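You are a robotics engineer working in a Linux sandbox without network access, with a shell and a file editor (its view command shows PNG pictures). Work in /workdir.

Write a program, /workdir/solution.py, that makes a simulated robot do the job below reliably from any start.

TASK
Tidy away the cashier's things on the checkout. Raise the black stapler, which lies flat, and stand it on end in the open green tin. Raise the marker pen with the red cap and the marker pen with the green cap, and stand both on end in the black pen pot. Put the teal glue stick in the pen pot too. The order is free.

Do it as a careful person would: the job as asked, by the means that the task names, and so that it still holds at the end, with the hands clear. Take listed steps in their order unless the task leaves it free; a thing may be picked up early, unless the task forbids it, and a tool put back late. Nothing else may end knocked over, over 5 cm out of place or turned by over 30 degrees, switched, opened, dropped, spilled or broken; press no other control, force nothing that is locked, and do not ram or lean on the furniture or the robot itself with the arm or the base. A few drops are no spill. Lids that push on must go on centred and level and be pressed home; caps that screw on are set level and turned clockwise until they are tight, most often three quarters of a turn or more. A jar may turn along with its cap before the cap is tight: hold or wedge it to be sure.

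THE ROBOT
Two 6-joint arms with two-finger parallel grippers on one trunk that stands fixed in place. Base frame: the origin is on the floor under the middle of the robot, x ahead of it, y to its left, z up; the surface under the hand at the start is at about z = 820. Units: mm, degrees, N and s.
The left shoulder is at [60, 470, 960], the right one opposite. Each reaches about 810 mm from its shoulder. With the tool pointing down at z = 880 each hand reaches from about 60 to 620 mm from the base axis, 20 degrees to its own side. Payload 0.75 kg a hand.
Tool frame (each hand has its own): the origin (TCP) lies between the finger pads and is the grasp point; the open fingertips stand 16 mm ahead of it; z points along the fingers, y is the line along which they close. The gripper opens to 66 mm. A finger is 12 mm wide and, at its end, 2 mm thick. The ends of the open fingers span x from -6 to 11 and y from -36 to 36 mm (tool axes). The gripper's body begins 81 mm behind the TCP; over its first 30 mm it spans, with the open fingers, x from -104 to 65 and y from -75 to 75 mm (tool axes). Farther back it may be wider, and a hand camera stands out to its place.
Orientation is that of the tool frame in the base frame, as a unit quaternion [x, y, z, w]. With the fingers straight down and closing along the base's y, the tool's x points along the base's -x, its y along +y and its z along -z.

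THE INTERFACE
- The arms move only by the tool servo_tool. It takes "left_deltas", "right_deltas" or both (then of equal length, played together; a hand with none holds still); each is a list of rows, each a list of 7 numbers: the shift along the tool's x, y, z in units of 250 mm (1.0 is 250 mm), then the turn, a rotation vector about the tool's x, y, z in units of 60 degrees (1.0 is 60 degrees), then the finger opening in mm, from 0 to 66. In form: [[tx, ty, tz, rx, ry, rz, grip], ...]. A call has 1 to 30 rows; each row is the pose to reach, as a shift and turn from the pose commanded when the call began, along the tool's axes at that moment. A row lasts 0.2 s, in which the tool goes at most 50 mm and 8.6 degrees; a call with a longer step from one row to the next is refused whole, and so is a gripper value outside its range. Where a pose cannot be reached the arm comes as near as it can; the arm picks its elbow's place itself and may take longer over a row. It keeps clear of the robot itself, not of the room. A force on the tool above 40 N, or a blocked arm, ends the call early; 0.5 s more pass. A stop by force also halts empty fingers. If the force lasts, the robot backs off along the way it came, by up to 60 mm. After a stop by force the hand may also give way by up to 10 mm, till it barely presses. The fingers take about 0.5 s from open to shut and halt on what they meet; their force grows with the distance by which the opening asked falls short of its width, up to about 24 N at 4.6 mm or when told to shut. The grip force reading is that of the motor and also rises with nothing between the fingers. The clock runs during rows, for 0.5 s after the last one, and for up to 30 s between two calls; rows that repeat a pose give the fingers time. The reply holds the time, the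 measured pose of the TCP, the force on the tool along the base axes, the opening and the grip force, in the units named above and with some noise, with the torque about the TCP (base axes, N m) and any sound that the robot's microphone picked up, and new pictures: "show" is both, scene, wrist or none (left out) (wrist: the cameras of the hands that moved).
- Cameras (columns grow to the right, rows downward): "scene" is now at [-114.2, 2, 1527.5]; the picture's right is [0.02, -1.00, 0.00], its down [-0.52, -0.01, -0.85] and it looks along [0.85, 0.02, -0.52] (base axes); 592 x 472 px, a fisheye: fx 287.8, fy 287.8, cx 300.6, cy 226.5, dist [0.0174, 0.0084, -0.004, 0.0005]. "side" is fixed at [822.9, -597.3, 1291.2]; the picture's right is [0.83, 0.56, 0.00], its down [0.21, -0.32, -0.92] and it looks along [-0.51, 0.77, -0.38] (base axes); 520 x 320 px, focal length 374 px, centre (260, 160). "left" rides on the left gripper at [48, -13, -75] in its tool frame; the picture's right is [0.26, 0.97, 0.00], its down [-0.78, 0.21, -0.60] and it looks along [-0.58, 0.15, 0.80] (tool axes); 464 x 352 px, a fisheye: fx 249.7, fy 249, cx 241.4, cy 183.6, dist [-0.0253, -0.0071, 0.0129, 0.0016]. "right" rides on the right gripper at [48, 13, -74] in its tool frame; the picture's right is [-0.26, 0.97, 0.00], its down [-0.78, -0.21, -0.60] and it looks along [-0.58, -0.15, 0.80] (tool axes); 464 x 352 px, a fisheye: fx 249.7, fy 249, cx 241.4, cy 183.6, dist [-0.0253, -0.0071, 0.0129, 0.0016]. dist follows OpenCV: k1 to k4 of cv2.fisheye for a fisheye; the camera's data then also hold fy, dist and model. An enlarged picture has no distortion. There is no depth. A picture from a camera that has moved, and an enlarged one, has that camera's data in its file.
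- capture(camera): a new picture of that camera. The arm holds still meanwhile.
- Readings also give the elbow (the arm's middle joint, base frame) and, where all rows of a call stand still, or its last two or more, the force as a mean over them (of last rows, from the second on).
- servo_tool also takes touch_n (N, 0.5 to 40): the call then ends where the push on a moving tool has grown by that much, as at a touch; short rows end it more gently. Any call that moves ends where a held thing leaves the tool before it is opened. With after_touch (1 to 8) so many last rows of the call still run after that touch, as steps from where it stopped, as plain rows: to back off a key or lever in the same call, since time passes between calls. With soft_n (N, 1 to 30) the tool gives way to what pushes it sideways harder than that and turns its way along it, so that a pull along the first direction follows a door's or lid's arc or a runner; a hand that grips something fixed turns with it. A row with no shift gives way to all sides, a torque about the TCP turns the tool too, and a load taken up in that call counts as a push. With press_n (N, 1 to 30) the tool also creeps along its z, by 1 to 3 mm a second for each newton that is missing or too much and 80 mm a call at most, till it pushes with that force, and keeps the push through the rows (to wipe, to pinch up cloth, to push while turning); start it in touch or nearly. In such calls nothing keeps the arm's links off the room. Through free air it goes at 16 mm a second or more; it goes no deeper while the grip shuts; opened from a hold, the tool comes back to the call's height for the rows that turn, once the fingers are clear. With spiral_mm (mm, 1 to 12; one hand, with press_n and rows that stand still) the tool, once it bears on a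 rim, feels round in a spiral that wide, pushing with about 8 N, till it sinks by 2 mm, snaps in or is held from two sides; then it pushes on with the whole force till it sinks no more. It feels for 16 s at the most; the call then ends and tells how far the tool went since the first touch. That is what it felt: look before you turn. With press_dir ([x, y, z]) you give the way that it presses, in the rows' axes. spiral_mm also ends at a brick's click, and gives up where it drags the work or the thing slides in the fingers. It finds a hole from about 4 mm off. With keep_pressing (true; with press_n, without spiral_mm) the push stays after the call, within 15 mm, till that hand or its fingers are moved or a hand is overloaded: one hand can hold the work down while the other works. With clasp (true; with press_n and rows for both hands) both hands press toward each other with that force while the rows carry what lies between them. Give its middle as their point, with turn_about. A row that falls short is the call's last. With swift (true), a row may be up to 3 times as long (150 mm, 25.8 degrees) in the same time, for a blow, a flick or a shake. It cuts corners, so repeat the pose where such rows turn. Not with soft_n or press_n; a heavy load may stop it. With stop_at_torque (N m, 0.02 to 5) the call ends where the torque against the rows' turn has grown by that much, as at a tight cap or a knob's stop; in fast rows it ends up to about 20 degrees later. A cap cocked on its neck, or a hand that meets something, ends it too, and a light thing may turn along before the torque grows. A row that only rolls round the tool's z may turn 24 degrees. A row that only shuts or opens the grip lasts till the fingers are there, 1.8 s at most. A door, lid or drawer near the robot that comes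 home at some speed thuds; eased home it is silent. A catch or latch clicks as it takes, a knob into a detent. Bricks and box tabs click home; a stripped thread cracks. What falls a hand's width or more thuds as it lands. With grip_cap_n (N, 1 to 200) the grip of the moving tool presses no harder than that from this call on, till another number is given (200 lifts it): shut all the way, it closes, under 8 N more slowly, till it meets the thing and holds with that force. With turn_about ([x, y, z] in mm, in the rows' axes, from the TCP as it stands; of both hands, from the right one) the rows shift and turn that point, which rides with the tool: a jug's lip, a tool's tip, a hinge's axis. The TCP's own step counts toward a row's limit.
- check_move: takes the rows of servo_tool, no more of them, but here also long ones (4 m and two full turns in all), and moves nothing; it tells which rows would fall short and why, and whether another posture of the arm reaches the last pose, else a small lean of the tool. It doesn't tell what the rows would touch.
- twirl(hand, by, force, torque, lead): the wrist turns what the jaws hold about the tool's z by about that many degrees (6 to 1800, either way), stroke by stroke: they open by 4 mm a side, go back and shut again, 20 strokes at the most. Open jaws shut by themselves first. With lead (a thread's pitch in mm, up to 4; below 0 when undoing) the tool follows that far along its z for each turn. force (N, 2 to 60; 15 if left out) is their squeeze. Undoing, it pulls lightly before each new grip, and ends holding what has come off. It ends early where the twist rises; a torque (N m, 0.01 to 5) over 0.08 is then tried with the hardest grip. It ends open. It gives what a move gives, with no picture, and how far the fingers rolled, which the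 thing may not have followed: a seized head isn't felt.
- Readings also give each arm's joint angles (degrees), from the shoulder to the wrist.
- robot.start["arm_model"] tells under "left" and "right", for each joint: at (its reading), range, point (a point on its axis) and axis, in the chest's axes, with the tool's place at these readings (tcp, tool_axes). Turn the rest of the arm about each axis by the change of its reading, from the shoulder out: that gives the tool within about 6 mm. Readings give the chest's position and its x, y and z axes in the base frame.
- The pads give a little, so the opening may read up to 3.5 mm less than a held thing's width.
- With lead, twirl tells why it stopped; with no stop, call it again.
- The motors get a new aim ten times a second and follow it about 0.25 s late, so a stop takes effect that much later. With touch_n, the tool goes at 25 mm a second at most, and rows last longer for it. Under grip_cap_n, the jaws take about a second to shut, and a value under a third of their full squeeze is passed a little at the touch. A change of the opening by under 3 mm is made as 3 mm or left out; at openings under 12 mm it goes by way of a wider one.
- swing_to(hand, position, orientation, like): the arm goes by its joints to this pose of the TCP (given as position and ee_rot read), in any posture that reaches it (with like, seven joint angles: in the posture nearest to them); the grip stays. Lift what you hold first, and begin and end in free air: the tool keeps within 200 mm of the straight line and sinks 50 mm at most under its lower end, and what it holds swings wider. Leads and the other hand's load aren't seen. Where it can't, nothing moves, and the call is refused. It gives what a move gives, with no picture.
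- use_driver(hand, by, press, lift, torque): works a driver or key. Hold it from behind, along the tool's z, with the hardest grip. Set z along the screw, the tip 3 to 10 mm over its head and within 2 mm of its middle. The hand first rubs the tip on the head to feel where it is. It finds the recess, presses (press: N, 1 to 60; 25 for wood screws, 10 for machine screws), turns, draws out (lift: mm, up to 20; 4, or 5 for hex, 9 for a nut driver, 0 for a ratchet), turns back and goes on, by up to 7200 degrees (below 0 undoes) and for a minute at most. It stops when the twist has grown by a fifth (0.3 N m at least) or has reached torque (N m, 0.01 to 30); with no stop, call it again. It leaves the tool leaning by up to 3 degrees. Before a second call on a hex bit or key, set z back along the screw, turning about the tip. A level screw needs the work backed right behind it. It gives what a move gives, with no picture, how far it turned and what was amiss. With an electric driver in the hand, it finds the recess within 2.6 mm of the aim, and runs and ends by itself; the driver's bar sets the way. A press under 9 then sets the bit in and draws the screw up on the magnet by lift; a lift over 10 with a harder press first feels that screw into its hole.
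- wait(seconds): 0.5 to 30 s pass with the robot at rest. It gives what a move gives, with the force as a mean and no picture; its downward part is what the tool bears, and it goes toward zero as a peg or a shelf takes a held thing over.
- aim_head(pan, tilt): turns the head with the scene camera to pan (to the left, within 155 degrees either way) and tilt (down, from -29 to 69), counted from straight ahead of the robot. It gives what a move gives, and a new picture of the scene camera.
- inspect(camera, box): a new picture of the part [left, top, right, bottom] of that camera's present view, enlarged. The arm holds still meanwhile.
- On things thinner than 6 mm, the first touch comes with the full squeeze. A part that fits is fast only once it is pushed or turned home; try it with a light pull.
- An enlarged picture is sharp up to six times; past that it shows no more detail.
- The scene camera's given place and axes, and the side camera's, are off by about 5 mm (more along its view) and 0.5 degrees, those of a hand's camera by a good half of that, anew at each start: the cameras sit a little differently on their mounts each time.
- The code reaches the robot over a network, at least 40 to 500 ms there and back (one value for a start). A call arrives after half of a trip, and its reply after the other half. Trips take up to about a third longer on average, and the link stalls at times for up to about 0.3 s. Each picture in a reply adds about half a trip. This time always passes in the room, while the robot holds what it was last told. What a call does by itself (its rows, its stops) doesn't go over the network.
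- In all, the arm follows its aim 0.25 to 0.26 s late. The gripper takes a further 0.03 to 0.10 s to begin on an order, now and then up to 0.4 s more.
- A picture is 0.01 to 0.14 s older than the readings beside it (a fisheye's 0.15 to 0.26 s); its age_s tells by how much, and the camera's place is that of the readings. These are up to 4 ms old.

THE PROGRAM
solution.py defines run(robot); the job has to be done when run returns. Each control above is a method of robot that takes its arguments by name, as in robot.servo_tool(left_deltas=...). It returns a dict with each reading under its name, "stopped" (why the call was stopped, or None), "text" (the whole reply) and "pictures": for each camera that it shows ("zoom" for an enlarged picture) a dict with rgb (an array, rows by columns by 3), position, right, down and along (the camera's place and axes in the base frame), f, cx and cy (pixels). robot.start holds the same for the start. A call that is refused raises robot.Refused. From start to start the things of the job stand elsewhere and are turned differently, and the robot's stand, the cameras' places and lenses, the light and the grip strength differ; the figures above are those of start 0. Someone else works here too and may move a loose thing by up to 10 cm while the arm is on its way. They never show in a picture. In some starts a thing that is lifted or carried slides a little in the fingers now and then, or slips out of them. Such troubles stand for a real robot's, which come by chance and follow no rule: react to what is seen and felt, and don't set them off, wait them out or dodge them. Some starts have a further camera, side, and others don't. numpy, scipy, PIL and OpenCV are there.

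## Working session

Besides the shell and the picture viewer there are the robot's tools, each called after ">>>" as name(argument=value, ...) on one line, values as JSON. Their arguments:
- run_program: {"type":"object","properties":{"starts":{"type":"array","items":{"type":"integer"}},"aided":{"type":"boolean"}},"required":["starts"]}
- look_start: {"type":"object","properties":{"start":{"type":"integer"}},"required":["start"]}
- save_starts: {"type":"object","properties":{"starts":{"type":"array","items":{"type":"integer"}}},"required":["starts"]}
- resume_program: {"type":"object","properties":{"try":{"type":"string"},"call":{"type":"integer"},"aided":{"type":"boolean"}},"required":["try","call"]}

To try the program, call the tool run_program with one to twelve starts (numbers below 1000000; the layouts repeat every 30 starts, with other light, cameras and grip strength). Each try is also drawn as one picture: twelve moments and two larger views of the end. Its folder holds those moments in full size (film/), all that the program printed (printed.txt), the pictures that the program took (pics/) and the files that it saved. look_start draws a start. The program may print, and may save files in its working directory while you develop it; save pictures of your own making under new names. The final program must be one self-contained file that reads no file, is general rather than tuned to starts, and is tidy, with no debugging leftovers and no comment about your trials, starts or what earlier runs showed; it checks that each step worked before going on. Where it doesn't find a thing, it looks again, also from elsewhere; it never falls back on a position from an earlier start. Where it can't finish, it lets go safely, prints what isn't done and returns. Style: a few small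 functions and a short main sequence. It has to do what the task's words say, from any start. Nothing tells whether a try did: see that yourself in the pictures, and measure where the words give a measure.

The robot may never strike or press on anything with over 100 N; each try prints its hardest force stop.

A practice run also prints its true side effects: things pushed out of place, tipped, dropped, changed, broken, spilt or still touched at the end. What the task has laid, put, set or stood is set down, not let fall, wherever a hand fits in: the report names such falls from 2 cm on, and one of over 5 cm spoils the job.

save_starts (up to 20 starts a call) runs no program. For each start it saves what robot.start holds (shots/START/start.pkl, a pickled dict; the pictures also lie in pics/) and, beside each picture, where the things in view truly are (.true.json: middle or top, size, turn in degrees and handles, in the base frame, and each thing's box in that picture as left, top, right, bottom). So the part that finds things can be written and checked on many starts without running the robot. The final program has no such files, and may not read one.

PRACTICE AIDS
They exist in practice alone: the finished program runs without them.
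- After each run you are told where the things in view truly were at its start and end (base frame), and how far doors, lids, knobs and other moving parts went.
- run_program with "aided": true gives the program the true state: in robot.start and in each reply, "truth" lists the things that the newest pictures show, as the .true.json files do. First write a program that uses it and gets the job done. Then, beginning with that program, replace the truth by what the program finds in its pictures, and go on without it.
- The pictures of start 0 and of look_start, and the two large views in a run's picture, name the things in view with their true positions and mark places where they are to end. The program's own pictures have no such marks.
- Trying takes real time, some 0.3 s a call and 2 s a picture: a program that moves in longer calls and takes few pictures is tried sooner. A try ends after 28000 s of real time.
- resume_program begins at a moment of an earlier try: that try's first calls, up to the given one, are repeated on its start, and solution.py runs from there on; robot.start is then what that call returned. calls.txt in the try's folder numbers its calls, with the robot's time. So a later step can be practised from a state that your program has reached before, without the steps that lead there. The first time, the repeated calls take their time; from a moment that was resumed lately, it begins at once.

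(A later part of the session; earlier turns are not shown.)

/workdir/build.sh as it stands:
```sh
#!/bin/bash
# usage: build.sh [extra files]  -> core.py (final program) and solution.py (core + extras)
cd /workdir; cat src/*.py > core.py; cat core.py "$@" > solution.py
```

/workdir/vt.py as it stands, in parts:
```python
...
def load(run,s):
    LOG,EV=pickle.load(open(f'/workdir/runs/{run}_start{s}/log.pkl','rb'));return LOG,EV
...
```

```bash
cd /workdir && cat src/60_plan.py src/50_arm.py
```

```text
# ---------------------------------------------------------------- planning
# A grip is the tool's pose in the frame of the thing, and its end (1 or -1) is the end of the thing that goes on top.

Grip = namedtuple("Grip", "pose end cost")
Plan = namedtuple("Plan", "cost thing room arm grip grasp goal relay", defaults=[None] * 5)
CONTAINER_WALL = 4


def shortfall(value, wanted, least):
    """A cost that grows from 0 at wanted to 10 at least, and is infinite below."""
    return np.where(value >= least, 10 * ramp(value, wanted, least) ** 2, np.inf)


def grips(thing):
    """Ways to take a thing near one end, with the hand leaning out over that end."""
    rest, upright = thing.rest, stands(thing.pose)
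    level = np.eye(4) if upright else inverse(spin(rotvec(rest.pose)))
    for along, tilt, flip in product(rest.grips, range(-7, 85 if upright else 45, 7), (1, -1)):
        end = np.sign(along)
        pose = turn(Y, 180 + end * tilt) @ turn(Z, 90 + 90 * end * flip)
        depth = rest.bite + moved(pose, FINGERTIP)[:, 2].min()
        cost = abs(abs(along) - rest.grips[0]) / 5 + (end < 0) + 1.5 * thing.setbacks * RANDOM.random()
        yield Grip(level @ shift([along, rest.offset, -depth]) @ pose, end, cost)


def viewpoint(grip, share=1.0):
    """The move back from the grasp that brings the thing into the view of the hand's camera."""
    camera_on_top = grip.pose[0, 0] * grip.end > 0
    return shift(share * np.array([-8, 0, -115] if camera_on_top else [55, 0, -95]))


def opening_for(thing):
    return min(thing.rest.width + 34, OPEN)


def grasps(thing, grip, poses):
    """Tool poses that take the thing at these poses, kept off the counter."""
    tools = poses @ grip.pose
    lift = np.maximum(TABLE + 1 - moved(tools, np.concatenate(fingers(thing.rest.width)))[..., 2].min(-1), 0)
    return shift(np.multiply.outer(lift, Z)) @ tools


def pick_costs(arm, room, thing, grip, poses):
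    """The tool poses for taking the thing from each of these poses, and their costs."""
    tools = grasps(thing, grip, poses)
    stages = np.stack([tools, shift(40 * Z) @ tools, tools @ viewpoint(grip, 0.5), tools @ viewpoint(grip)])
    joints = arm.solve(stages)
    cost = strain(joints).max(0)
    cost[abs(joints - joints[0]).max((0, 2)) > 60] = np.inf
    ok = np.isfinite(cost)
    cost[ok] += (shortfall(room.gap(stages[:, ok], hand_points(opening_for(thing)), False).min(0), 30, 3)
                 + shortfall(room.gap(stages[:, ok], np.concatenate(HAND_BODY)).min(0), 30, 8))
    return tools, cost


def approaches(thing, grip):
    """Poses into which the closing fingers can turn the thing, each offering another way to it, and their costs."""
    if stands(thing.pose):
        return thing.pose @ turn(X, np.arange(0, 360, 15)), 0
    angles = grid(range(-30, 31, 15), range(-32, 33, 8))
    swivel, roll = angles.T if thing.round else angles.T / 2
    pinch = shift((thing.pose @ grip.pose)[:3, 3])
    return pinch @ turn(Z, swivel) @ inverse(pinch) @ thing.pose @ turn(X, roll), angles ** 2 @ [0.014, 0.01]


def slots(thing, things):
    """Bearings along the container's wall at which the thing fits in snugly beside what is there, with costs."""
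    bearings = np.arange(0, 360, 15 if thing.round else 360)
    feet = thing.home.pose[:2, 3] + slot_radius(thing) * turn(Z, bearings)[:, :2, 0]
    gaps = [np.linalg.norm(feet[:, None] - moved(t.pose, np.linspace(-X, X, 20) * t.half)[:, :2], axis=-1).min(1)
            - t.radius - thing.radius for t in things if t.stowed and t.home is thing.home]
    gap = np.min(gaps, 0) if gaps else np.full(len(bearings), 12)
    cost = np.where(gap < 12, 1.5, -0.5) * (12 - gap)
    keep = cost <= cost.min() + 3
    return bearings[keep], cost[keep] - cost.min()


def slot_radius(thing):
    """How far from the container's middle the thing's foot goes, so that its side comes close to the rim."""
    if not thing.round:
        return 0
    return (thing.home.radius - CONTAINER_WALL - thing.radius - 3
            - 2 * thing.home.half * np.tan(np.radians(max(thing.lean, 0))))


def foot(thing, end):
    """The middle of the thing's lower end, in its own frame."""
    points = thing.skin_points[-end * thing.skin_points[:, 0] > thing.half - 15]
    return np.r_[-end * thing.half, (points.min(0) + points.max(0))[1:] / 2]


def stowed_poses(thing, end, bearing, heading, spare):
    """The thing's poses over its container, at the rim and inside, spare mm above the container's floor."""
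    centre = np.r_[thing.home.pose[:2, 3], TABLE]
    outward = turn(Z, bearing)[..., :3, 0]
    stance = turn(Z, bearing) @ turn(Y, thing.lean) @ turn(Z, heading - bearing) @ turn(Y, -90) @ turn(Z, 90 - 90 * end)
    entry = min(slot_radius(thing), thing.home.radius - thing.radius - 16) * outward + (2 * thing.home.half + 12) * Z
    over = [shift(centre + entry + rise * Z) @ stance @ shift(-foot(thing, end))
            for rise in (38 if thing.round else 24, 0)]
    floor = centre + slot_radius(thing) * outward + np.multiply.outer(thing.home.floor + spare, Z)
    return np.stack(over + [shift(floor) @ stance @ shift(end * thing.half * X)])


def hiding(eye, target, points):
    """A cost for points that stand in the way between an eye and its target."""
    ray = unit(eye - target)[..., None, :]
    offsets = points - target[..., None, :]
    along = np.maximum((offsets * ray).sum(-1, keepdims=True), 0)
    return ramp(np.linalg.norm(offsets - along * ray, axis=-1).min(-1), 45, 10)


def stow_costs(cell, arm, room, thing, grip):
    """Bearings and headings for standing the thing in its container, the tool poses over it and their costs."""
    bearings, costs = slots(thing, cell.things)
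    goals = grid(bearings, range(0, 360, 12), (-1, 8))
    poses = stowed_poses(thing, grip.end, *goals.T)
    tools = poses @ grip.pose
    joints = arm.solve(tools)
    cost = strain(joints).max(0) + np.repeat(costs, 60) + goals[:, 2] / 3
    cost[abs(joints - joints[0]).max((0, 2)) > 60] = np.inf
    ok = np.isfinite(cost)
    pinch, body = np.concatenate(fingers(thing.rest.width + 8)), np.concatenate(HAND_BODY)
    cost[ok] += (shortfall(room.gap(tools[2, ok], pinch), 9, -1) + shortfall(room.gap(tools[:, ok], body).min(0), 35, 10))
    eyes = cell.head[:3, 3], (cell.other(arm).lookout(thing.home.pose[:3, 3]) @ arm.mount)[:3, 3]
    for eye, (depth, weight) in product(eyes, [(0, 1), (thing.half, 4), (thing.half + 60, 4)]):
        cost[ok] += weight * hiding(eye, poses[0, ok, :3, 3] - depth * Z, moved(tools[0, ok], body[::3]))
    return goals, tools[0], cost


def free_poses(thing, room):
    """A choice of poses on the counter between the arms that leave room around the thing."""
    spots = grid(range(280, 530, 30), range(-330, 331, 30), [TABLE])
    poses = (shift(spots)[:, None] @ turn(Z, np.arange(0, 360, 20)) @ thing.rest.pose).reshape(-1, 4, 4)
    inside = room.inside[cell_of(moved(poses, thing.points))[:2]].min(1)
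    free = poses[(room.gap(poses, thing.points, False) > 30) & (inside > 40)]
    return free[np.argsort(abs(free[:, 1, 3]) + RANDOM.uniform(0, 900, len(free)))[:500]]


def make_plan(cell, thing):
    """The cheapest way into the container or, where there is no good one, to a spot from which there is."""
    room, options = cell.room(without=thing), []
    plan = Plan(np.inf, thing, room)
    for arm, grip in product(cell.arms, list(grips(thing))):
        poses, awkwardness = approaches(thing, grip)
        grasp, pick = pick_costs(arm, room, thing, grip, poses)
        pick += awkwardness
        goals, tools, stow = stow_costs(cell, arm, room, thing, grip)
        cost = grip.cost + pick[:, None] + stow + abs(arm.solve(grasp)[:, None] - arm.solve(tools)).max(-1) / 120
        if cost.min() < plan.cost:
            i, j = np.unravel_index(cost.argmin(), cost.shape)
            plan = Plan(cost.min(), thing, room, arm, grip, grasp[i], goals[j], False)
        if np.isfinite(min(pick.min(), stow.min())):
            options.append((arm, grip, grasp[pick.argmin()], grip.cost + pick.min(), grip.cost + stow.min()))
    return plan if plan.cost < 16 else min([plan, *relays(thing, room, options)], key=lambda plan: plan.cost)


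def relays(thing, room, options):
    """For each way to take the thing, the plan to set it down where the rest of the job costs least."""
    poses = free_poses(thing, room)
    if not options or not len(poses):
        return
    landings = [pick_costs(arm, room, thing, grip, poses)[1] for arm, grip, *_ in options]
    onward = np.min([landing + stow for landing, (*_, stow) in zip(landings, options)], 0)
    if stands(thing.pose):
        onward = np.where((poses[:, None, :2, 3] == poses[:, :2, 3]).all(-1), onward, np.inf).min(1)
    for landing, (arm, grip, grasp, pick, _) in zip(landings, options):
        cost = 10 + pick + landing + onward
        yield Plan(cost.min(), thing, room, arm, grip, grasp, poses[cost.argmin()], True)


def route(arm, room, goal, load=np.zeros((0, 3))):
    """A path of joint angles to the goal pose that arcs over what is in the way and keeps a load over the counter."""
    share = np.linspace(0, 1, 31)[:, None]
    arc, onward = np.sin(np.pi / 2 * ramp(np.minimum(share, 1 - share), 0, 0.3)), (1 - np.cos(np.pi * share)) / 2
    bends = grid([0], range(-48, 17, 8), range(-36, 25, 12), [0], [0], [0])
    paths = arm.joints + onward * (arm.solve(goal) - arm.joints) + arc * bends[:, None]
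    poses = arm.forward(paths)
    gap = room.gap(poses, np.r_[hand_points(arm.width), load])
    wanted = np.minimum(FAR - CELL, np.minimum(gap[:, :1] + 200 * share.T, gap[:, -1:] + 200 * (1 - share.T)))
    cost = (np.maximum(wanted - gap, 0) ** 2).sum(1) / 30 + np.linalg.norm(bends, axis=1) / 12
    cost += np.minimum(strain(paths), 100).mean(1) + ramp(poses[..., 0, 3], 230, 130).mean(1) * 10
    if len(load):
        middle = moved(poses, load.mean(0, keepdims=True))[..., 0, :]
        cost += (15 * ramp(room.inside[cell_of(middle)[:2]], 100, 0) + (middle[..., 2] - TABLE) / 40).mean(1)
    best = cost.argmin()
    if (gap[best] < np.minimum(wanted[best] - 8, 10)).any():
        raise Setback(f"no free way for the {arm.name} arm")
    return paths[best]


# ---------------------------------------------------------------- arms and cameras

UPPER_ARM, FOREARM, HAND = np.array([59.5, 0, 300]), 300.0, 199.8
JOINT_LOW, JOINT_HIGH = np.array([-172, -95, 32, -176, 5, -176]), np.array([172, 70, 165, 176, 123, 176])
ROW_TURNS = np.array([3, 2.5, 3, 6, 5, 7])
OPEN = 66.0


class Arm:
    """One arm. Joint angles are those of the right arm; the left one's are mirrored."""

    def __init__(self, robot, name):
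        self.robot, self.name, side = robot, name, 1 if name == "left" else -1
        self.shoulder = np.array([60, 470 * side, 960])
        self.mirror = np.array([-side, 1, 1, -side, 1, -side])
        self.rest = shift([260, 470 * side, 1130]) @ turn(Y, 180)
        self.opening = OPEN
        self.read(robot.start)
        self.aim = self.pose
        self.mount = inverse(self.pose) @ camera_pose(robot.start["pictures"][name])

    def read(self, reply):
        self.pose = shift(reply[self.name + "_position"])
        self.pose[:3, :3] = Rotation.from_quat(reply[self.name + "_ee_rot"]).as_matrix()
        self.joints = np.delete(reply[self.name + "_joint angles"], 2) * self.mirror
        self.width, self.upthrust = reply[self.name + "_gripper_width"], reply[self.name + "_wrist_force"][2]
        if reply.get("stopped"):
            self.aim = self.pose
            raise Setback(reply["stopped"].split(";")[0])

    def command(self, tool, aim, **arguments):
        try:
            reply = tool(**arguments)
        except self.robot.Refused as refusal:
            raise Setback(refusal) from refusal
        self.aim = aim
        self.read(reply)

    def forward(self, joints):
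        q = np.moveaxis(joints, -1, 0)
        return (shift(self.shoulder) @ turn(Z, q[0]) @ turn(Y, q[1]) @ shift(UPPER_ARM) @ turn(Y, q[2])
                @ shift(FOREARM * Z) @ turn(Z, q[3]) @ turn(Y, q[4]) @ turn(Z, q[5]) @ shift(HAND * Z))

    def solve(self, poses):
        """The joint angles for these poses; a pose out of reach gives a straight elbow."""
        x, y, z = np.moveaxis(poses[..., :3, 3] - HAND * poses[..., :3, 2] - self.shoulder, -1, 0)
        upper, crank = np.linalg.norm(UPPER_ARM), np.arctan2(UPPER_ARM[0], UPPER_ARM[2])
        bend = np.arccos(np.clip((x * x + y * y + z * z - upper ** 2 - FOREARM ** 2) / (2 * upper * FOREARM), -1, 1))
        lean = np.arctan2(np.hypot(x, y), z) - np.arctan2(FOREARM * np.sin(bend), upper + FOREARM * np.cos(bend))
        q = np.degrees([np.arctan2(y, x), lean - crank, bend + crank])
        m = turn(Y, -q[1] - q[2]) @ turn(Z, -q[0]) @ poses
        wrist = [np.arctan2(m[..., 1, 2], m[..., 0, 2]), np.arccos(m[..., 2, 2].clip(-1, 1)),
                 np.arctan2(m[..., 2, 1], -m[..., 2, 0])]
        return np.stack([*q, *np.degrees(wrist)], -1)

    def send(self, poses):
        """Command these poses, one per row."""
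        for first in range(0, len(poses), 18):
            steps = inverse(self.aim) @ poses[first:first + 18]
            rows = [[*step[:3, 3] / 250, *rotvec(step) / 60, self.opening] for step in steps]
            self.command(self.robot.servo_tool, self.aim @ steps[-1], **{self.name + "_deltas": np.array(rows).tolist()})

    def follow(self, path, speed):
        """Run along a path of joint angles at up to speed mm per row, commanding ahead by the joints' lag."""
        lag, commands = self.solve(self.aim) - self.joints, [self.solve(self.aim)]
        for joints, step in zip(path[1:], np.diff(path, axis=0) * len(path)):
            falling, rising = lags(joints)
            if abs(path[-1] - path[0]).max() > 3:
                lag = lag.clip(falling, rising)
            lag = np.select([step > 0.25, step < -0.25], [np.maximum(lag, rising), np.minimum(lag, falling)], lag)
            commands.append(joints + lag)
        commands = np.array(commands)
        poses = self.forward(commands)
        steps = inverse(poses[:-1]) @ poses[1:]
        rows = np.max([np.linalg.norm(steps[:, :3, 3], axis=1) / speed, np.linalg.norm(rotvec(steps), axis=1) / 7.5,
                       (abs(np.diff(commands, axis=0)) / ROW_TURNS).max(1)], 0)
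        rows = np.r_[0, np.cumsum(rows + 1e-6)]
        marks = np.linspace(0, rows[-1], int(rows[-1]) + 2)[1:]
        self.send(self.forward(np.transpose([np.interp(marks, rows, column) for column in commands.T])))

    def slide(self, goal, speed=12):
        """One straight move of the tool."""
        share = np.linspace(0, 1, 9)[:, None]
        poses = (shift(share * (goal - self.pose)[:3, 3]) @ self.pose @ spin(share * rotvec(inverse(self.pose) @ goal)))
        path = self.solve(poses)
        if not np.isfinite(strain(path[-1])) or abs(np.diff(path, axis=0)).max() > 30:
            raise Setback(f"the {self.name} hand cannot reach")
        self.follow(path, speed)

    def settle(self, goal, within=2.5, speed=12):
        """Slide to goal and correct until the tool is there or bears on something; tell whether it bears."""
        for _ in range(5):
            self.slide(goal, speed)
            if self.bearing() or (np.linalg.norm((goal - self.pose)[:3, 3] * [1, 1, 0.7]) < within
                                  and np.linalg.norm(rotvec(inverse(self.pose) @ goal)) < within / 2):
                break
        return self.bearing()

    def lower(self, goal, beyond=0):
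        """Go down to goal and beyond, the last of the way in short steps; ease off where the tool comes to bear."""
        for rise in (14, *range(9, -1 - beyond, -3)):
            if rise < (self.pose - goal)[2, 3] and self.settle(shift(rise * Z) @ goal, within=3 if rise > 9 else 4):
                return self.send(shift([4 * Z]) @ self.aim)

    def bearing(self):
        """Whether the tool rests on something, so that the shoulder trails by more than its friction explains."""
        return self.upthrust > 14 or (self.solve(self.aim) - self.joints - lags(self.joints)[1])[1] > 0.7

    def set_jaws(self, opening):
        self.opening = opening
        self.send(np.array([self.aim] * 3))

    def holds(self):
        return self.opening == 0 and self.width > 6

    def swing(self, pose):
        self.command(self.robot.swing_to, pose, hand=self.name, position=pose[:3, 3].tolist(),
                     orientation=Rotation.from_matrix(pose[:3, :3]).as_quat().tolist(),
                     like=np.insert(self.solve(pose) * self.mirror, 2, 0).tolist())

    def lookout(self, target):
        """A high pose from which the hand's camera looks down on target."""
        x, y, z = target - self.shoulder
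        out = np.clip(np.hypot(x, y) - 430, 110, 330)
        tilt = np.degrees(np.arctan2(np.hypot(x, y) - out, 420 - z)) - 12
        return (shift(self.shoulder) @ turn(Z, np.degrees(np.arctan2(y, x))) @ shift([out, 0, 420])
                @ turn(Y, 180 - tilt) @ shift(HAND * Z))

    def blocks(self):
        return [moved(self.pose, part) for part in fingers(self.width) + HAND_BODY]

    def look(self, target, size):
        view = zoom(self.robot, self.name, self.pose @ self.mount, target, size)
        return view.ignore(self.blocks()[:2], 3)


def lags(joints):
    """How far each joint trails its command as its angle falls and as it rises. The arm's weight adds to that."""
    upper, fore = np.radians([joints[1], joints[1] + joints[2]])
    lever = UPPER_ARM @ [np.cos(upper), 0, np.sin(upper)] + 0.8 * FOREARM * np.sin(fore)
    return (np.array([-0.15, -0.45 - lever / 200, -0.85, -0.15, -0.25, -0.25]),
            np.array([0.15, 0.85 - lever / 360, 0.05, 0.15, 0.2, 0.25]))


def strain(joints):
    """A cost for postures near the arm's limits, infinite beyond them. In a stretched arm, friction reads as force."""
    q = np.moveaxis(joints, -1, 0)
    bend, roll = np.radians(q[4:])
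    camera_to_forearm = -0.885 * np.sin(bend) * np.cos(roll) - 0.465 * np.cos(bend)
    friction = (11 + 1 / np.maximum(np.sin(bend), 0.1)) / np.sin(np.radians(q[2] - 11) / 2)
    cost = (120 * ramp(friction, 22, 66) ** 2.5 + 4 * ramp(q[2], 145, 165) ** 2 + 16 * ramp(q[4], 35, 5) ** 3
            + 8 * ramp(q[4], 110, 123) ** 2 + 16 * ramp(np.maximum(abs(q[3]), abs(q[5])), 148, 176) ** 2
            + 16 * ramp(camera_to_forearm, 0.75, 0.92) ** 2 + 8 * ramp(q[1], 60, 70) ** 2)
    within = ((joints > JOINT_LOW) & (joints < JOINT_HIGH)).all(-1) & (camera_to_forearm < 0.92)
    return np.where(within, cost, np.inf)


def camera_pose(picture):
    pose = shift(picture["position"])
    pose[:3, :3] = np.transpose([picture["right"], picture["down"], picture["along"]])
    return pose


def zoom(robot, camera, pose, target, size):
    """An enlarged view about size mm across around target, from the fisheye camera that stands at pose."""
    lens = robot.start["pictures"][camera]
    ray = moved(inverse(pose), target[None])[0]
    centre = [lens["cx"], lens["cy"]] + lens["f"] * np.arccos(unit(ray)[2]) * unit(ray[:2])
    limits = np.array(lens["rgb"].shape[1::-1])
    reach = min(lens["f"] * np.arctan(size / 2 / np.linalg.norm(ray)), limits.min() / 2)
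    centre = np.clip(centre, reach, limits - reach)
    box = np.r_[centre - reach, centre + reach].astype(int).tolist()
    return View(robot.inspect(camera=camera, box=box)["pictures"]["zoom"])
```

```bash
cd /workdir && cat src/10_geometry.py src/20_shapes.py src/30_vision.py src/40_room.py; cat devwrap.py show.sh
```

```text
"""Tidy the checkout: the stapler goes on end into the green tin, the glue stick and both markers into the pen pot.

Lengths are in mm and angles in degrees. A pose is a 4x4 matrix in the base frame; most helpers take stacks of them.
"""
from collections import namedtuple
from itertools import product

import cv2
import numpy as np
from scipy import ndimage
from scipy.optimize import differential_evolution
from scipy.spatial.transform import Rotation

TABLE = 820.0
X, Y, Z = np.eye(3)
RANDOM = np.random.default_rng(0)


class Setback(Exception):
    """A step did not work out as planned."""


# ---------------------------------------------------------------- geometry

def unit(v):
    return v / np.maximum(np.linalg.norm(v, axis=-1, keepdims=True), 1e-9)


def shift(offset):
    pose = np.tile(np.eye(4), np.shape(offset)[:-1] + (1, 1))
    pose[..., :3, 3] = offset
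    return pose


def spin(rotvec):
    pose = shift(np.zeros(np.shape(rotvec)))
    pose[..., :3, :3] = Rotation.from_rotvec(np.reshape(rotvec, (-1, 3)), degrees=True).as_matrix().reshape(
        pose[..., :3, :3].shape)
    return pose


def turn(axis, angle):
    return spin(np.multiply.outer(angle, axis))


def rotvec(pose):
    return Rotation.from_matrix(pose[..., :3, :3]).as_rotvec(degrees=True)


def inverse(pose):
    return np.linalg.inv(pose)


def moved(pose, points):
    return points @ np.swapaxes(pose[..., :3, :3], -1, -2) + pose[..., None, :3, 3]


def ramp(value, low, high):
    return np.clip((value - low) / (high - low), 0, 1)


def grid(*ranges):
    return np.array(list(product(*ranges)), float)


# ---------------------------------------------------------------- shapes
# A shape is a list of skins. A skin runs along x through rings of points, and each band between two rings has a paint.

UNSEEN, RED, GREEN, TEAL, BOTTLE_GREEN, BLACK, PALE, BARE = range(8)
Skin = namedtuple("Skin", "quads paints")


def skin(rings, paints):
    rings = np.array(rings, float)
    beside = np.roll(rings, -1, 1)
    return Skin(np.stack([rings[:-1], beside[:-1], beside[1:], rings[1:]], 2), np.array(paints))


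def lathe(*profile):
    """A round skin from rows of (x, radius, paint of the band that ends there)."""
    angles = np.radians(np.arange(0, 360, 15))
    return skin([np.c_[np.full(24, x), r * np.cos(angles), r * np.sin(angles)] for x, r, _ in profile],
                [paint for _, _, paint in profile[1:]])


def bar(*profile, bevel=0.0):
    """A closed black skin of oblong section from rows of (x, half width, bottom, top)."""
    rings = [[(x, w, low + bevel), (x, w, top - bevel), (x, w - bevel, top), (x, bevel - w, top),
              (x, -w, top - bevel), (x, -w, low + bevel), (x, bevel - w, low), (x, w - bevel, low)]
             for x, w, low, top in profile]
    rings = [[np.mean(rings[0], 0)] * 8] + rings + [[np.mean(rings[-1], 0)] * 8]
    return skin(rings, [BLACK] * (len(rings) - 1))


def marker(paint):
    return [lathe((-67.5, 0, 0), (-67.5, 8.5, paint), (-59.5, 8.5, paint), (21, 9, PALE), (64, 9.2, paint),
                  (67.5, 7, paint), (67.5, 0, paint))]


GLUE = [lathe((-48.5, 0, 0), (-48.5, 12, PALE), (10, 12.3, PALE), (45.5, 12.3, TEAL), (48.5, 10, TEAL), (48.5, 0, TEAL))]
STAPLER = [bar((-75, 12, -30, -22), (-68, 19, -30, -22), (68, 19, -30, -22), (75, 12, -30, -22), bevel=2),
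           bar((-68, 11, 14, 23.5), (-61, 16, 13, 27), (-25, 16, 8.5, 30), (20, 16, 3.5, 24), (66, 16, -2, 12),
               (72, 13, -2, 8), bevel=4),
           bar((37, 14, -24, 2), (68, 14, -24, 2), bevel=1)]
TIN = [lathe((-55, 0, 0), (-55, 45, BOTTLE_GREEN), (55, 45, BOTTLE_GREEN), (55, 0, BOTTLE_GREEN))]
POT = [lathe((-49, 0, 0), (-49, 40.3, BLACK), (-41, 40.3, BLACK), (-41, 0, BLACK)),
       lathe((43, 40.5, 0), (45.5, 41.5, BLACK), (48.5, 40.5, BLACK), (48.5, 38, BLACK), (43, 38, BLACK))]


def borders(skin_, eye):
    """The edges at which a paint ends as seen from eye: their ends, outward normals and paints."""
    quads, paints = skin_
    normal = np.cross(quads[:, :, 2] - quads[:, :, 0], quads[:, :, 3] - quads[:, :, 1])
    seen = (((eye - quads.mean(2)) * normal).sum(-1) > 0) * paints[:, None]
    edges = []
    for side, (step, axis) in enumerate([(1, 0), (-1, 1), (-1, 0), (1, 1)]):
        beside = np.roll(seen, step, axis)
        border = (seen > 0) & (seen != beside) & ((seen != PALE) | (beside == UNSEEN))
        edges.append((quads[border][:, side], quads[border][:, (side + 1) % 4], seen[border]))
    start, end, paint = map(np.concatenate, zip(*edges))
    return start, end, np.cross(end - start, unit(eye - start)), paint


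def outline(shape, eye, count):
    """Points on the borders that no other skin covers, denser at the ends, with their outward normals and paints."""
    edges = [borders(skin_, eye) for skin_ in shape]
    start, end, outward, paint = map(np.concatenate, zip(*edges))
    length = np.r_[0, np.cumsum(np.linalg.norm(outward * [2.2, 1, 1], axis=1) + 1e-9)]
    place = np.interp(np.linspace(0, length[-1], 600, endpoint=False), length, np.arange(len(length)))
    i = place.astype(int)
    points, normals = start[i] + (end - start)[i] * (place - i)[:, None], unit(outward[i])
    covered = [((points + 2 * normals - eye) @ unit(planes).T <= 0).all(1) for _, _, planes, _ in edges]
    free = np.flatnonzero(~np.any(covered, 0))
    keep = free[np.linspace(0, len(free) - 1, count).astype(int)]
    return points[keep], normals[keep], paint[i][keep]


# A rest is a pose that a thing can take on the counter. The rest tells where along x the thing can be gripped, how far
# past its axis the fingertips go, how wide it is there and how far the middle of that width lies off its axis.
Rest = namedtuple("Rest", "pose grips bite width offset", defaults=((), 0, 0, 0))


class Thing:
    """A thing of the job, with x as its long axis. It either has a home to go into or a floor for others."""

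    def __init__(self, name, shape, rests, home=None, floor=0, lean=0):
        self.name, self.shape, self.rests, self.home, self.floor, self.lean = name, shape, rests, home, floor, lean
        quads = np.concatenate([part.quads.reshape(-1, 4, 3) for part in shape])
        self.half, self.radius = quads[..., :2].max((0, 1))
        points = np.linspace(*np.linspace(quads[:, :2], quads[:, :1:-1], 30).transpose(2, 0, 1, 3), 5).reshape(-1, 3)
        hollow = (np.linalg.norm(points[:, 1:], axis=1) < self.radius - 4) & (home is None)
        self.skin_points = np.unique(points[~hollow].round(), axis=0)
        self.points = self.skin_points[np.unique(self.skin_points // 12, axis=0, return_index=True)[1]]
        self.round = shape is not STAPLER
        self.pose, self.rest, self.grip = None, rests[0], None
        self.found, self.stowed, self.setbacks = False, False, 0


def describe_things():
    """The two containers, then the things that go into them."""
    def standing(height):
        return shift(Z * height / 2) @ turn(Y, -90)

    tin = Thing("green tin", TIN, [Rest(standing(110))], floor=31)
    pot = Thing("pen pot", POT, [Rest(standing(98))], floor=4)
    stapler = [Rest(shift(30 * Z), (20, 29, 38, -20, -29, -38), 14, 30),
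               Rest(shift(19 * Z) @ turn(X, 90), (45,), 14, 46, 6), Rest(shift(19 * Z) @ turn(X, -90), (45,), 14, 46, -6),
               Rest(shift(28 * Z) @ turn(Y, 11) @ turn(X, 180), (20, 29, 38, -20, -29), 8, 37)]
    glue = [Rest(standing(97), (36,), 10, 24), Rest(shift(12.3 * Z), (36, -36, 10, -10), 11, 24)]
    pen = [Rest(shift(9 * Z), (47, -47, 20, -20), 8, 18)]
    return [tin, pot, Thing("stapler", STAPLER, stapler, tin), Thing("glue stick", GLUE, glue, pot, lean=-5),
            Thing("red marker", marker(RED), pen, pot, lean=4), Thing("green marker", marker(GREEN), pen, pot, lean=4)]


def block(near, far):
    """Points on the faces of a tapered block between two rectangles of (x0, x1, y0, y1, z)."""
    sizes = max(near[1] - near[0], far[1] - far[0]), max(near[3] - near[2], far[3] - far[2]), near[4] - far[4]
    share = grid(*[np.linspace(0, 1, 2 + int(size / 16)) for size in sizes])
    share = share[((share == 0) | (share == 1)).any(1)]
    x0, x1, y0, y1, z = (np.array(near) + np.subtract(far, near) * share[:, 2:]).T
    return np.c_[x0 + (x1 - x0) * share[:, 0], y0 + (y1 - y0) * share[:, 1], z]


FINGER = block((-6, 11, 0, 2, 16), (-30, 30, 0, 22, -70))
FINGERTIP = FINGER[FINGER[:, 2] > 15]
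HAND_BODY = [block((-22, 22, -75, 75, -75), (-22, 22, -75, 75, -100)),
             block((-38, 22, -28, 28, -100), (-30, 30, -30, 30, -230)),
             block((-118, -65, -26, 26, -92), (-118, -38, -26, 26, -138)),
             block((36, 65, -28, 28, -75), (22, 65, -28, 28, -100))]


def fingers(opening):
    return [(FINGER + Y * opening / 2) * [1, side, 1] for side in (1, -1)]


def hand_points(opening):
    return np.concatenate(fingers(opening) + HAND_BODY)


# ---------------------------------------------------------------- vision

Sighting = namedtuple("Sighting", "support pose rest")
PLAUSIBLE, CONVINCING, CERTAIN = 0.3, 0.47, 0.68


def paint_maps(rgb):
    """How much each pixel looks like each paint, from 0 to 1. The counter gives the white."""
    rgb = cv2.GaussianBlur(rgb.astype(np.float32), (0, 0), 0.7)
    light = rgb.min(2)
    low, high = np.percentile(light, [65, 95])
    r, g, b = np.moveaxis(rgb / np.median(rgb[(light >= low) & (light <= high)], 0), 2, 0)
    level = np.maximum(np.maximum(r, g), b)
    vivid = (level - np.minimum(np.minimum(r, g), b)) / (level + 0.08)
    maps = np.zeros(rgb.shape[:2] + (8,), np.float32)
    maps[..., RED] = ramp((r - np.maximum(g, b)) / (r + 0.08), 0.06, 0.26)
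    maps[..., GREEN] = ramp((g - np.maximum(r, b)) / (g + 0.08), 0.08, 0.25)
    maps[..., TEAL] = ramp((np.minimum(g, b) - r) / (level + 0.08), 0.1, 0.28)
    maps[..., BOTTLE_GREEN] = ramp(level, 0.55, 0.35) * ramp((g - r) / (g + 0.03), -0.16, 0.1)
    maps[..., BLACK] = ramp(level, 0.55, 0.3) * ramp(vivid, 0.35, 0.2)
    maps[..., PALE] = 4 * np.log(level + 0.1)
    maps[..., BARE] = ramp(level, 0.38, 0.52) * ramp(vivid, 0.18, 0.08)
    return maps


class View:
    """An undistorted picture with its camera."""

    def __init__(self, picture):
        self.rgb = picture["rgb"]
        self.eye = np.array(picture["position"], float)
        self.axes = np.array([picture["right"], picture["down"], picture["along"]], float)
        self.lens = np.array([[picture["f"], 0, picture["cx"]], [0, picture["f"], picture["cy"]], [0, 0, 1]])
        self.maps = paint_maps(self.rgb)
        self.maps[[0, -1]] = self.maps[:, [0, -1]] = np.nan

    def move(self, correction):
        self.eye, self.axes = moved(correction, self.eye[None])[0], self.axes @ correction[:3, :3].T

    def pixels(self, points, pose=np.eye(4)):
        matrix = self.lens @ self.axes @ (shift(-self.eye) @ pose)[..., :3, :]
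        u, v, depth = np.moveaxis(matrix.astype(np.float32) @ np.c_[points, np.ones(len(points))].T.astype(np.float32),
                                  -2, 0)
        depth = np.maximum(depth, 1)
        return u / depth, v / depth

    def sample(self, points, paints, pose=np.eye(4)):
        u, v = self.pixels(points, pose)
        rows, columns = self.maps.shape[:2]
        return self.maps[np.clip(v + 0.5, 0, rows - 1).astype(int), np.clip(u + 0.5, 0, columns - 1).astype(int), paints]

    def cover(self, clouds, margin):
        """The pixels within margin of the convex hulls of these clouds of points."""
        mask = np.zeros(self.maps.shape[:2], np.uint8)
        for points in clouds:
            depth = (points - self.eye) @ self.axes[2]
            if (depth > 15).any():
                hull = cv2.convexHull(np.stack(self.pixels(points[depth > 15]), 1).astype(np.int32))
                cv2.fillConvexPoly(mask, hull, 1)
                cv2.polylines(mask, [hull], True, 1, 1 + int(2 * margin * self.lens[0, 0] / depth.max()))
        return mask > 0

    def ignore(self, clouds, margin):
        """Blank out what is dark in front of these clouds of points."""
        dark = (self.maps[..., BLACK] > 0.3) & (self.maps[..., [RED, GREEN, TEAL]].max(-1) < 0.4)
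        self.maps[self.cover(clouds, margin) & ndimage.binary_dilation(dark)] = np.nan
        return self

    def steps(self, border, poses, reaches):
        """How sharply each paint ends at each border point; NaN where the picture does not tell."""
        points, outward, paints = border
        steps = np.array([self.sample(points - reach * outward, paints, poses)
                          - self.sample(points + reach * outward, paints, poses) for reach in reaches])
        return np.where(paints == PALE, np.minimum(abs(steps), 0.6), steps).mean(0)


def nudged(pose, moves, pivot):
    """The pose after each move: a shift and a turn about the point pivot, along the base axes."""
    return shift(pivot + moves[..., :3]) @ spin(moves[..., 3:]) @ shift(-pivot) @ pose


def outline_in(view, shape, pose, count):
    return outline(shape, moved(inverse(pose), view.eye[None])[0], count)


def fit(shape, views, guess, spread, pivot=None):
    """The pose near guess whose outline best meets the pictures. Spread is the doubt in x, y, z and about them."""
    spread, pivot = np.array(spread, float), guess[:3, 3] if pivot is None else pivot

    def cost(moves, lines, reaches):
        poses = nudged(guess, moves.T * spread, pivot)
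        return 0.004 * (moves ** 2).sum(0) - sum(np.nan_to_num(view.steps(line, poses, reaches)).mean(-1)
                                                 for view, line in zip(views, lines))

    pose, moves = guess, RANDOM.normal(size=(8000, 6)).clip(-3, 3)
    for count, reaches in (50, [4]), (120, [0.7, 2]):
        lines = [outline_in(view, shape, pose, count) for view in views]
        best = moves[np.argsort(cost(moves.T, lines, reaches))[:50]]
        found = differential_evolution(cost, [(-4, 4)] * 6, (lines, reaches), init=best, maxiter=20 + count // 3,
                                       tol=0, recombination=0.9, polish=False, vectorized=True, updating="deferred",
                                       seed=0)
        pose = nudged(guess, found.x * spread, pivot)
        lengthwise = np.outer(np.arange(-40, 40, 0.5), np.r_[pose[:3, 0], 0, 0, 0] / spread)
        moves = np.r_[found.population, found.x + lengthwise, found.x + 0.15 * RANDOM.normal(size=(200, 6))].clip(-4, 4)
    return pose


def support(shape, view, pose, pale=0.3):
    """The share of the outline that the picture bears out, from 0 to 1. Pale edges count for less."""
    line = outline_in(view, shape, pose, 120)
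    steps, weights = view.steps(line, pose, [2]), np.where(line[2] == PALE, pale, 1)
    return np.nansum(steps * weights) / max(weights[np.isfinite(steps)].sum(), weights.sum() / 3)


def likely_poses(shape, rest, view, spots, count):
    """The few poses at these spots of the counter that look most like the shape at rest."""
    spots = np.c_[spots, np.full(len(spots), TABLE)]
    facing = shift(spots) @ turn(Z, np.degrees(np.arctan2(*(spots - view.eye).T[1::-1])))
    middle = facing[np.linalg.norm(spots - spots.mean(0), axis=1).argmin()]
    turned = turn(Z, np.arange(0, 1 if stands(rest) else 360, 12)) @ rest
    scores = []
    for local in turned:
        line, poses = outline_in(view, shape, middle @ local, 48), facing @ local
        around = view.sample(line[0][::2] + 6 * line[1][::2], BARE, poses)
        steps = view.steps([part[line[2] != PALE] for part in line], poses, [4])
        scores.append(np.nan_to_num(steps).mean(1) + 0.4 * np.nan_to_num(around).mean(1))
    scores, found = np.array(scores), []
    for _ in range(count):
        way, spot = np.unravel_index(scores.argmax(), scores.shape)
        found.append(facing[spot] @ turned[way])
        alike = turned[:, :3, 0] @ turned[way, :3, 0] > 0
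        scores[np.ix_(alike, np.linalg.norm(spots - spots[spot], axis=1) < 45)] = -np.inf
    return found


def stands(pose):
    return abs(pose[2, 0]) > 0.7


def best_of(sightings):
    return max(sightings, key=lambda sighting: sighting.support)


def find_near(thing, view, centre):
    """The thing's likeliest pose on the counter around centre. Its usual rest is favoured."""
    spots = centre[:2] + grid(range(-120, 121, 5), range(-120, 121, 5))
    found = []
    for rest in thing.rests:
        for guess in likely_poses(thing.shape, rest.pose, view, spots, 3):
            pose = fit(thing.shape, [view], guess, [4, 4, 0.2, 0.2, 0.2, 5])
            found.append(Sighting(support(thing.shape, view, pose) - 0.06 * (rest is not thing.rests[0]), pose, rest))
    return best_of(found)


def find_inside(thing, view):
    """The thing's likeliest pose in its container. A black thing shows only where it stands out of it."""
    if not thing.round:
        view.maps[view.cover([moved(thing.home.pose, thing.home.points)], 4)] = np.nan
    middle = shift(np.r_[thing.home.pose[:2, 3], TABLE + thing.home.floor + thing.half])
    guesses = [middle @ turn(Z, heading) @ turn(Y, 90 * end)
               for heading in range(0, 1 if thing.round else 360, 45) for end in (1, -1)]
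    poses = [fit(thing.shape, [view], guess, [7, 7, 0.5, 6, 6, 10]) for guess in guesses]
    return best_of(Sighting(support(thing.shape, view, pose), pose, None) for pose in poses)


# ---------------------------------------------------------------- free space

CELL = 4.0
ROOM_CORNER, ROOM_SIZE = np.array([100, -900, TABLE]), (200, 450, 105)
CELLS = ROOM_CORNER + CELL * np.c_[np.indices(ROOM_SIZE[:2]).reshape(2, -1).T, np.zeros(ROOM_SIZE[0] * ROOM_SIZE[1])]
FAR = 48.0


def cell_of(points):
    index = np.clip((points - ROOM_CORNER) / CELL + 0.5, 0, np.subtract(ROOM_SIZE, 1)).astype(int)
    return tuple(np.moveaxis(index, -1, 0))


def clutter(view, things):
    """For each cell, the most that an unknown thing can rise there, and how far the cell lies inside the counter."""
    def morph(mask, operation, size):
        return cv2.morphologyEx(mask.astype(np.uint8), operation, np.ones((size, size))) > 0

    def at(mask, height):
        u, v = view.pixels(CELLS + Z * height)
        return ndimage.map_coordinates(mask, [v, u], order=0, mode="nearest").reshape(ROOM_SIZE[:2])

    known = view.cover([moved(t.pose, t.points) for t in things if t.pose is not None], 12)
    contrast = ndimage.morphological_gradient(np.nan_to_num(view.maps[..., PALE]), 3)
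    busy = ~(view.maps[..., BARE] > 0.5) | (contrast > 0.45)
    patches = ndimage.label(morph(~at(busy, 0), cv2.MORPH_OPEN, 9)[:110])[0]
    busy = morph(morph(busy & ~known, cv2.MORPH_CLOSE, 5), cv2.MORPH_OPEN, 4)
    bare = np.argwhere(patches == np.bincount(patches.ravel())[1:].argmax() + 1)[:, ::-1]
    counter = cv2.fillConvexPoly(np.zeros(ROOM_SIZE[:2], np.uint8), cv2.convexHull(bare.astype(np.int32)), 1)
    inside = ndimage.distance_transform_edt(np.maximum.accumulate(counter)) * CELL
    columns = [at(busy, 0) & (inside > 24)] + [at(busy | known, height) for height in range(10, 340, 10)]
    return 10.0 * np.cumprod(columns, 0).sum(0), inside


class Room:
    """Distances to what stands on the counter, leaving out the thing in hand."""

    def __init__(self, heights, inside, things):
        self.inside, heights = inside, heights.copy()
        for thing in things:
            points = moved(thing.pose, thing.skin_points)
            np.maximum.at(heights, cell_of(points)[:2], points[:, 2] - TABLE)
        layers = np.stack([cv2.distanceTransform((heights <= CELL * k).astype(np.uint8), cv2.DIST_L2, 5)
                           for k in range(ROOM_SIZE[2])], -1).clip(0, FAR / CELL) ** 2
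        self.field = layers.copy()
        for k in range(1, int(FAR / CELL)):
            np.minimum(self.field[..., k:], layers[..., :-k] + k * k, out=self.field[..., k:])
        self.field = np.sqrt(self.field) * CELL - CELL / 2

    def gap(self, poses, points, counter=True):
        """The least clearance of the points at each pose."""
        points = moved(poses, points)
        gap = self.field[cell_of(points)].min(-1)
        return np.minimum(gap, points[..., 2].min(-1) - TABLE) if counter else gap




# ================================================================ DEV WRAPPER (not part of the final program)
import pickle, traceback, time as _time
np.set_printoptions(precision=1, suppress=True, linewidth=200)
LOG, EV, NOW = [], [], {'clock': 0.0, 'truth': None}
_out = open('dev.txt', 'w')
def note(*a):
    print('%6.1f c%d' % (NOW['clock'], len(LOG)), *a, file=_out, flush=True)
class Spy:
    def __init__(s, r): s.r = r; s.start = dict(r.start); s.Refused = r.Refused; NOW['truth'] = s.start.pop('truth', None)
    def __getattr__(s, name):
        def call(**kw):
            r = dict(getattr(s.r, name)(**kw)); truth = r.pop('truth', None)
            NOW['clock'] = r.get('clock', NOW['clock'])
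            if truth: NOW['truth'] = truth
            LOG.append(dict(name=name, kw=kw, r={k: v for k, v in r.items() if k != 'pictures'}, truth=truth,
                            pics={c: {**p, 'rgb': cv2.imencode('.jpg', p['rgb'], [cv2.IMWRITE_JPEG_QUALITY, 94, cv2.IMWRITE_JPEG_SAMPLING_FACTOR, cv2.IMWRITE_JPEG_SAMPLING_FACTOR_444])[1]} for c, p in (r.get('pictures') or {}).items()}))
            for p in (r.get('pictures') or {}).values(): p['call'] = len(LOG)
            if r.get('stopped'): note('STOP', r['stopped'])
            if 'ound' in r.get('text', '') and 'thud' in r.get('text', ''): note('SOUND', r['text'][-200:])
            return r
        return call
_vinit = View.__init__
def _vi(s, p): _vinit(s, p); s.call = p.get('call')
View.__init__ = _vi
def _vd(v): return dict(call=v.call, eye=v.eye, axes=v.axes, lens=v.lens, nan=np.packbits(np.isnan(v.maps[..., 1])))
def _name(shape):
    return next(t.name for t in NOW['cell'].things if t.shape is shape)
def _truth(name):
    T = NOW['truth'] or []
    key = {'green tin': ('coffee tin', 'grounds tin'), 'pen pot': ('pen pot',), 'red marker': ('marker pen',), 'green marker': ('marker pen',)}.get(name, (name,))
    return [t for t in T if t['name'] in key]
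def _cmp(name, pose):
    c = [t for t in _truth(name) if 'centre' in t]
    if not c: return ''
    t = min(c, key=lambda t: np.linalg.norm(pose[:3, 3] - t['centre']))
    return 'err %s tilt %s yaw %s' % (pose[:3, 3] - t['centre'], t.get('tilt'), t.get('yaw'))
_fit, _depth = fit, [0]
def fit(shape, views, guess, spread, pivot=None):
    pose = _fit(shape, views, guess, spread, pivot)
    if not _depth[0]:
        n = _name(shape); su = [support(shape, v, pose) for v in views]
        EV.append(dict(kind='fit', name=n, views=[_vd(v) for v in views], guess=guess, spread=spread, pivot=pivot, pose=pose, sup=su, truth=_truth(n), arms=[(a.pose, a.width) for a in NOW['cell'].arms]))
        note('  fit#%d' % (len(EV) - 1), n, 'd', (pose - guess)[:3, 3], 'rot', rotvec(pose @ inverse(guess)), 'sup', np.round(su, 2).tolist(), _cmp(n, pose))
    return pose
_find_near = find_near
def find_near(thing, view, centre):
    _depth[0] += 1; s = _find_near(thing, view, centre); _depth[0] -= 1
    EV.append(dict(kind='find', name=thing.name, views=[_vd(view)], centre=centre, pose=s.pose, sup=[s.support], truth=_truth(thing.name), arms=[(a.pose, a.width) for a in NOW['cell'].arms]))
    note('  find#%d' % (len(EV) - 1), thing.name, s.pose[:3, 3], 'd', s.pose[:3, 3] - centre, 'x', s.pose[:3, 0] * 10, 'sup %.2f' % s.support, _cmp(thing.name, s.pose))
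    return s
_find_inside = find_inside
def find_inside(thing, view):
    _depth[0] += 1; s = _find_inside(thing, view); _depth[0] -= 1
    EV.append(dict(kind='inside', name=thing.name, views=[_vd(view)], home=thing.home.pose, last=thing.pose, pose=s.pose, sup=[s.support], truth=_truth(thing.name)))
    note('  inside#%d' % (len(EV) - 1), thing.name, 'x', s.pose[:3, 0] * 10, 'sup %.2f' % s.support, _cmp(thing.name, s.pose))
    return s
_sinit = Setback.__init__
def _si(s, *a): _sinit(s, *a); note('SETBACK', *a)
Setback.__init__ = _si
_make_plan = make_plan
def make_plan(cell, thing):
    t0 = _time.time(); p = _make_plan(cell, thing); cost = p.cost
    EV.append(dict(kind='plan', name=thing.name, things=[(t.pose, t.stowed, [r is t.rest for r in t.rests]) for t in cell.things], clutter=[np.float16(a) for a in cell.clutter], head=cell.head))
    if not np.isfinite(cost): note('NOPLAN#%d' % (len(EV) - 1), thing.name)
    else: note('PLAN#%d' % (len(EV) - 1), thing.name, p.arm.name, 'cost %.1f e%+d s%d t%d %s' % (cost, p.grip.end, abs(p.grip.pose[0, 3]), round(np.degrees(np.arcsin(-p.grip.pose[0, 2] * p.grip.end))), 'A' if p.grip.pose[0, 0] * p.grip.end > 0 else 'B'), 'r%.0f y%.0f' % (abs(np.degrees(np.arcsin(p.grasp[2, 1]))), abs(np.degrees(np.arcsin(p.grasp[:3, 1] @ thing.pose[:3, 0])))), 'RELAY %s' % p.goal[:3, 3] if p.relay else p.goal, '%.1fs' % (_time.time() - t0))
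    return p
_settle = Arm.settle
def _st(s, goal, *a, **k):
    n = len(LOG); b = _settle(s, goal, *a, **k)
    note('  settle', s.name[0], 'n', len(LOG) - n, 'goal', goal[:3, 3], 'err', (s.pose - goal)[:3, 3], 'rot %.1f' % np.linalg.norm(rotvec(inverse(goal) @ s.pose)), 'e2 %.2f' % (s.solve(s.aim) - s.joints - lags(s.joints)[1])[1], 'BEAR' if b else '', 'F', LOG[-1]['r'].get(s.name + '_wrist_force'), 'w', s.width)
    return b
Arm.settle = _st
_grip = Arm.set_jaws
def _gr(s, o):
    _grip(s, o); note('  grip', s.name[0], '%.0f' % o, 'w', s.width, 'f', LOG[-1]['r'].get(s.name + '_grasp_force'))
Arm.set_jaws = _gr
_cinit = Cell.__init__
def _ci(s, r): NOW['cell'] = s; _cinit(s, r)
Cell.__init__ = _ci
_run = run
def run(robot):
    try: _run(Spy(robot))
    except BaseException:
        note(traceback.format_exc()); raise
    finally: note('END'); pickle.dump((LOG, EV), open('log.pkl', 'wb'))
#!/bin/bash
# usage: show.sh run start  -> compact dev log
grep -v "find#" runs/$1_start$2/dev.txt | grep -v "fit#[0-9]* \(green tin\|pen pot\)" | sed 's/  */ /g; s/\[ /[/g' | cut -c1-${3:-150}
```

```bash
cd /workdir && ./build.sh devwrap.py && python -c "
import pickle
s=pickle.load(open('shots/0/start.pkl','rb'))
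for side in ('left','right'):
    m=s['arm_model'][side]
    print(type(m), m.keys() if isinstance(m,dict) else len(m))
    print(m)
" | cut -c1-2500
```

```text
<class 'dict'> dict_keys(['at', 'range', 'point', 'axis', 'slides', 'tcp', 'tool_axes'])
{'at': [59.61, 9.72, 0.0, 69.24, 0.04, 101.87, 59.51], 'range': [[-175.0, 175.0], [-104.0, 70.0], [0.0, 0.0], [2.0, 178.0], [-175.0, 175.0], [-105.0, 126.0], [-175.0, 175.0]], 'point': [[60.0, 470.0, -48.1], [60.0, 470.0, 0.0], [60.0, 470.0, 0.0], [115.3, 375.7, 285.6], [214.6, 206.4, 324.0], [264.3, 121.7, 343.1], [263.4, 123.0, 238.4]], 'axis': [[0.0, 0.0, -1.0], [0.8626, 0.5059, 0.0], [0.0, 0.0, 0.0], [0.8626, 0.5059, 0.0], [-0.4965, 0.8466, -0.1916], [0.8627, 0.5058, -0.0008], [0.008, -0.0121, 0.9999]], 'slides': [False, False, False, False, False, False, False], 'tcp': [262.8, 124.1, 143.4], 'tool_axes': [[-1.0, 0.001, 0.0072], [0.0011, 0.9999, 0.0121], [-0.0072, 0.0121, -0.9999]]}
<class 'dict'> dict_keys(['at', 'range', 'point', 'axis', 'slides', 'tcp', 'tool_axes'])
{'at': [59.8, 11.37, 0.0, 66.85, 0.07, 102.51, 59.68], 'range': [[-175.0, 175.0], [-104.0, 70.0], [0.0, 0.0], [2.0, 178.0], [-175.0, 175.0], [-105.0, 126.0], [-175.0, 175.0]], 'point': [[60.0, -470.0, -48.0], [60.0, -470.0, 0.0], [60.0, -470.0, 0.0], [119.1, -368.4, 282.4], [217.6, -199.2, 323.2], [266.8, -114.6, 343.6], [266.1, -115.7, 238.9]], 'axis': [[0.0, 0.0, 1.0], [-0.8643, 0.503, 0.0], [0.0, 0.0, 0.0], [-0.8643, 0.503, 0.0], [0.4924, 0.8461, 0.2042], [-0.8644, 0.5028, 0.0013], [-0.0075, -0.0103, -0.9999]], 'slides': [False, False, False, False, False, False, False], 'tcp': [265.4, -116.7, 143.9], 'tool_axes': [[-1.0, -0.0015, 0.0067], [-0.0016, 0.9999, -0.0103], [-0.0067, -0.0103, -0.9999]]}
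```

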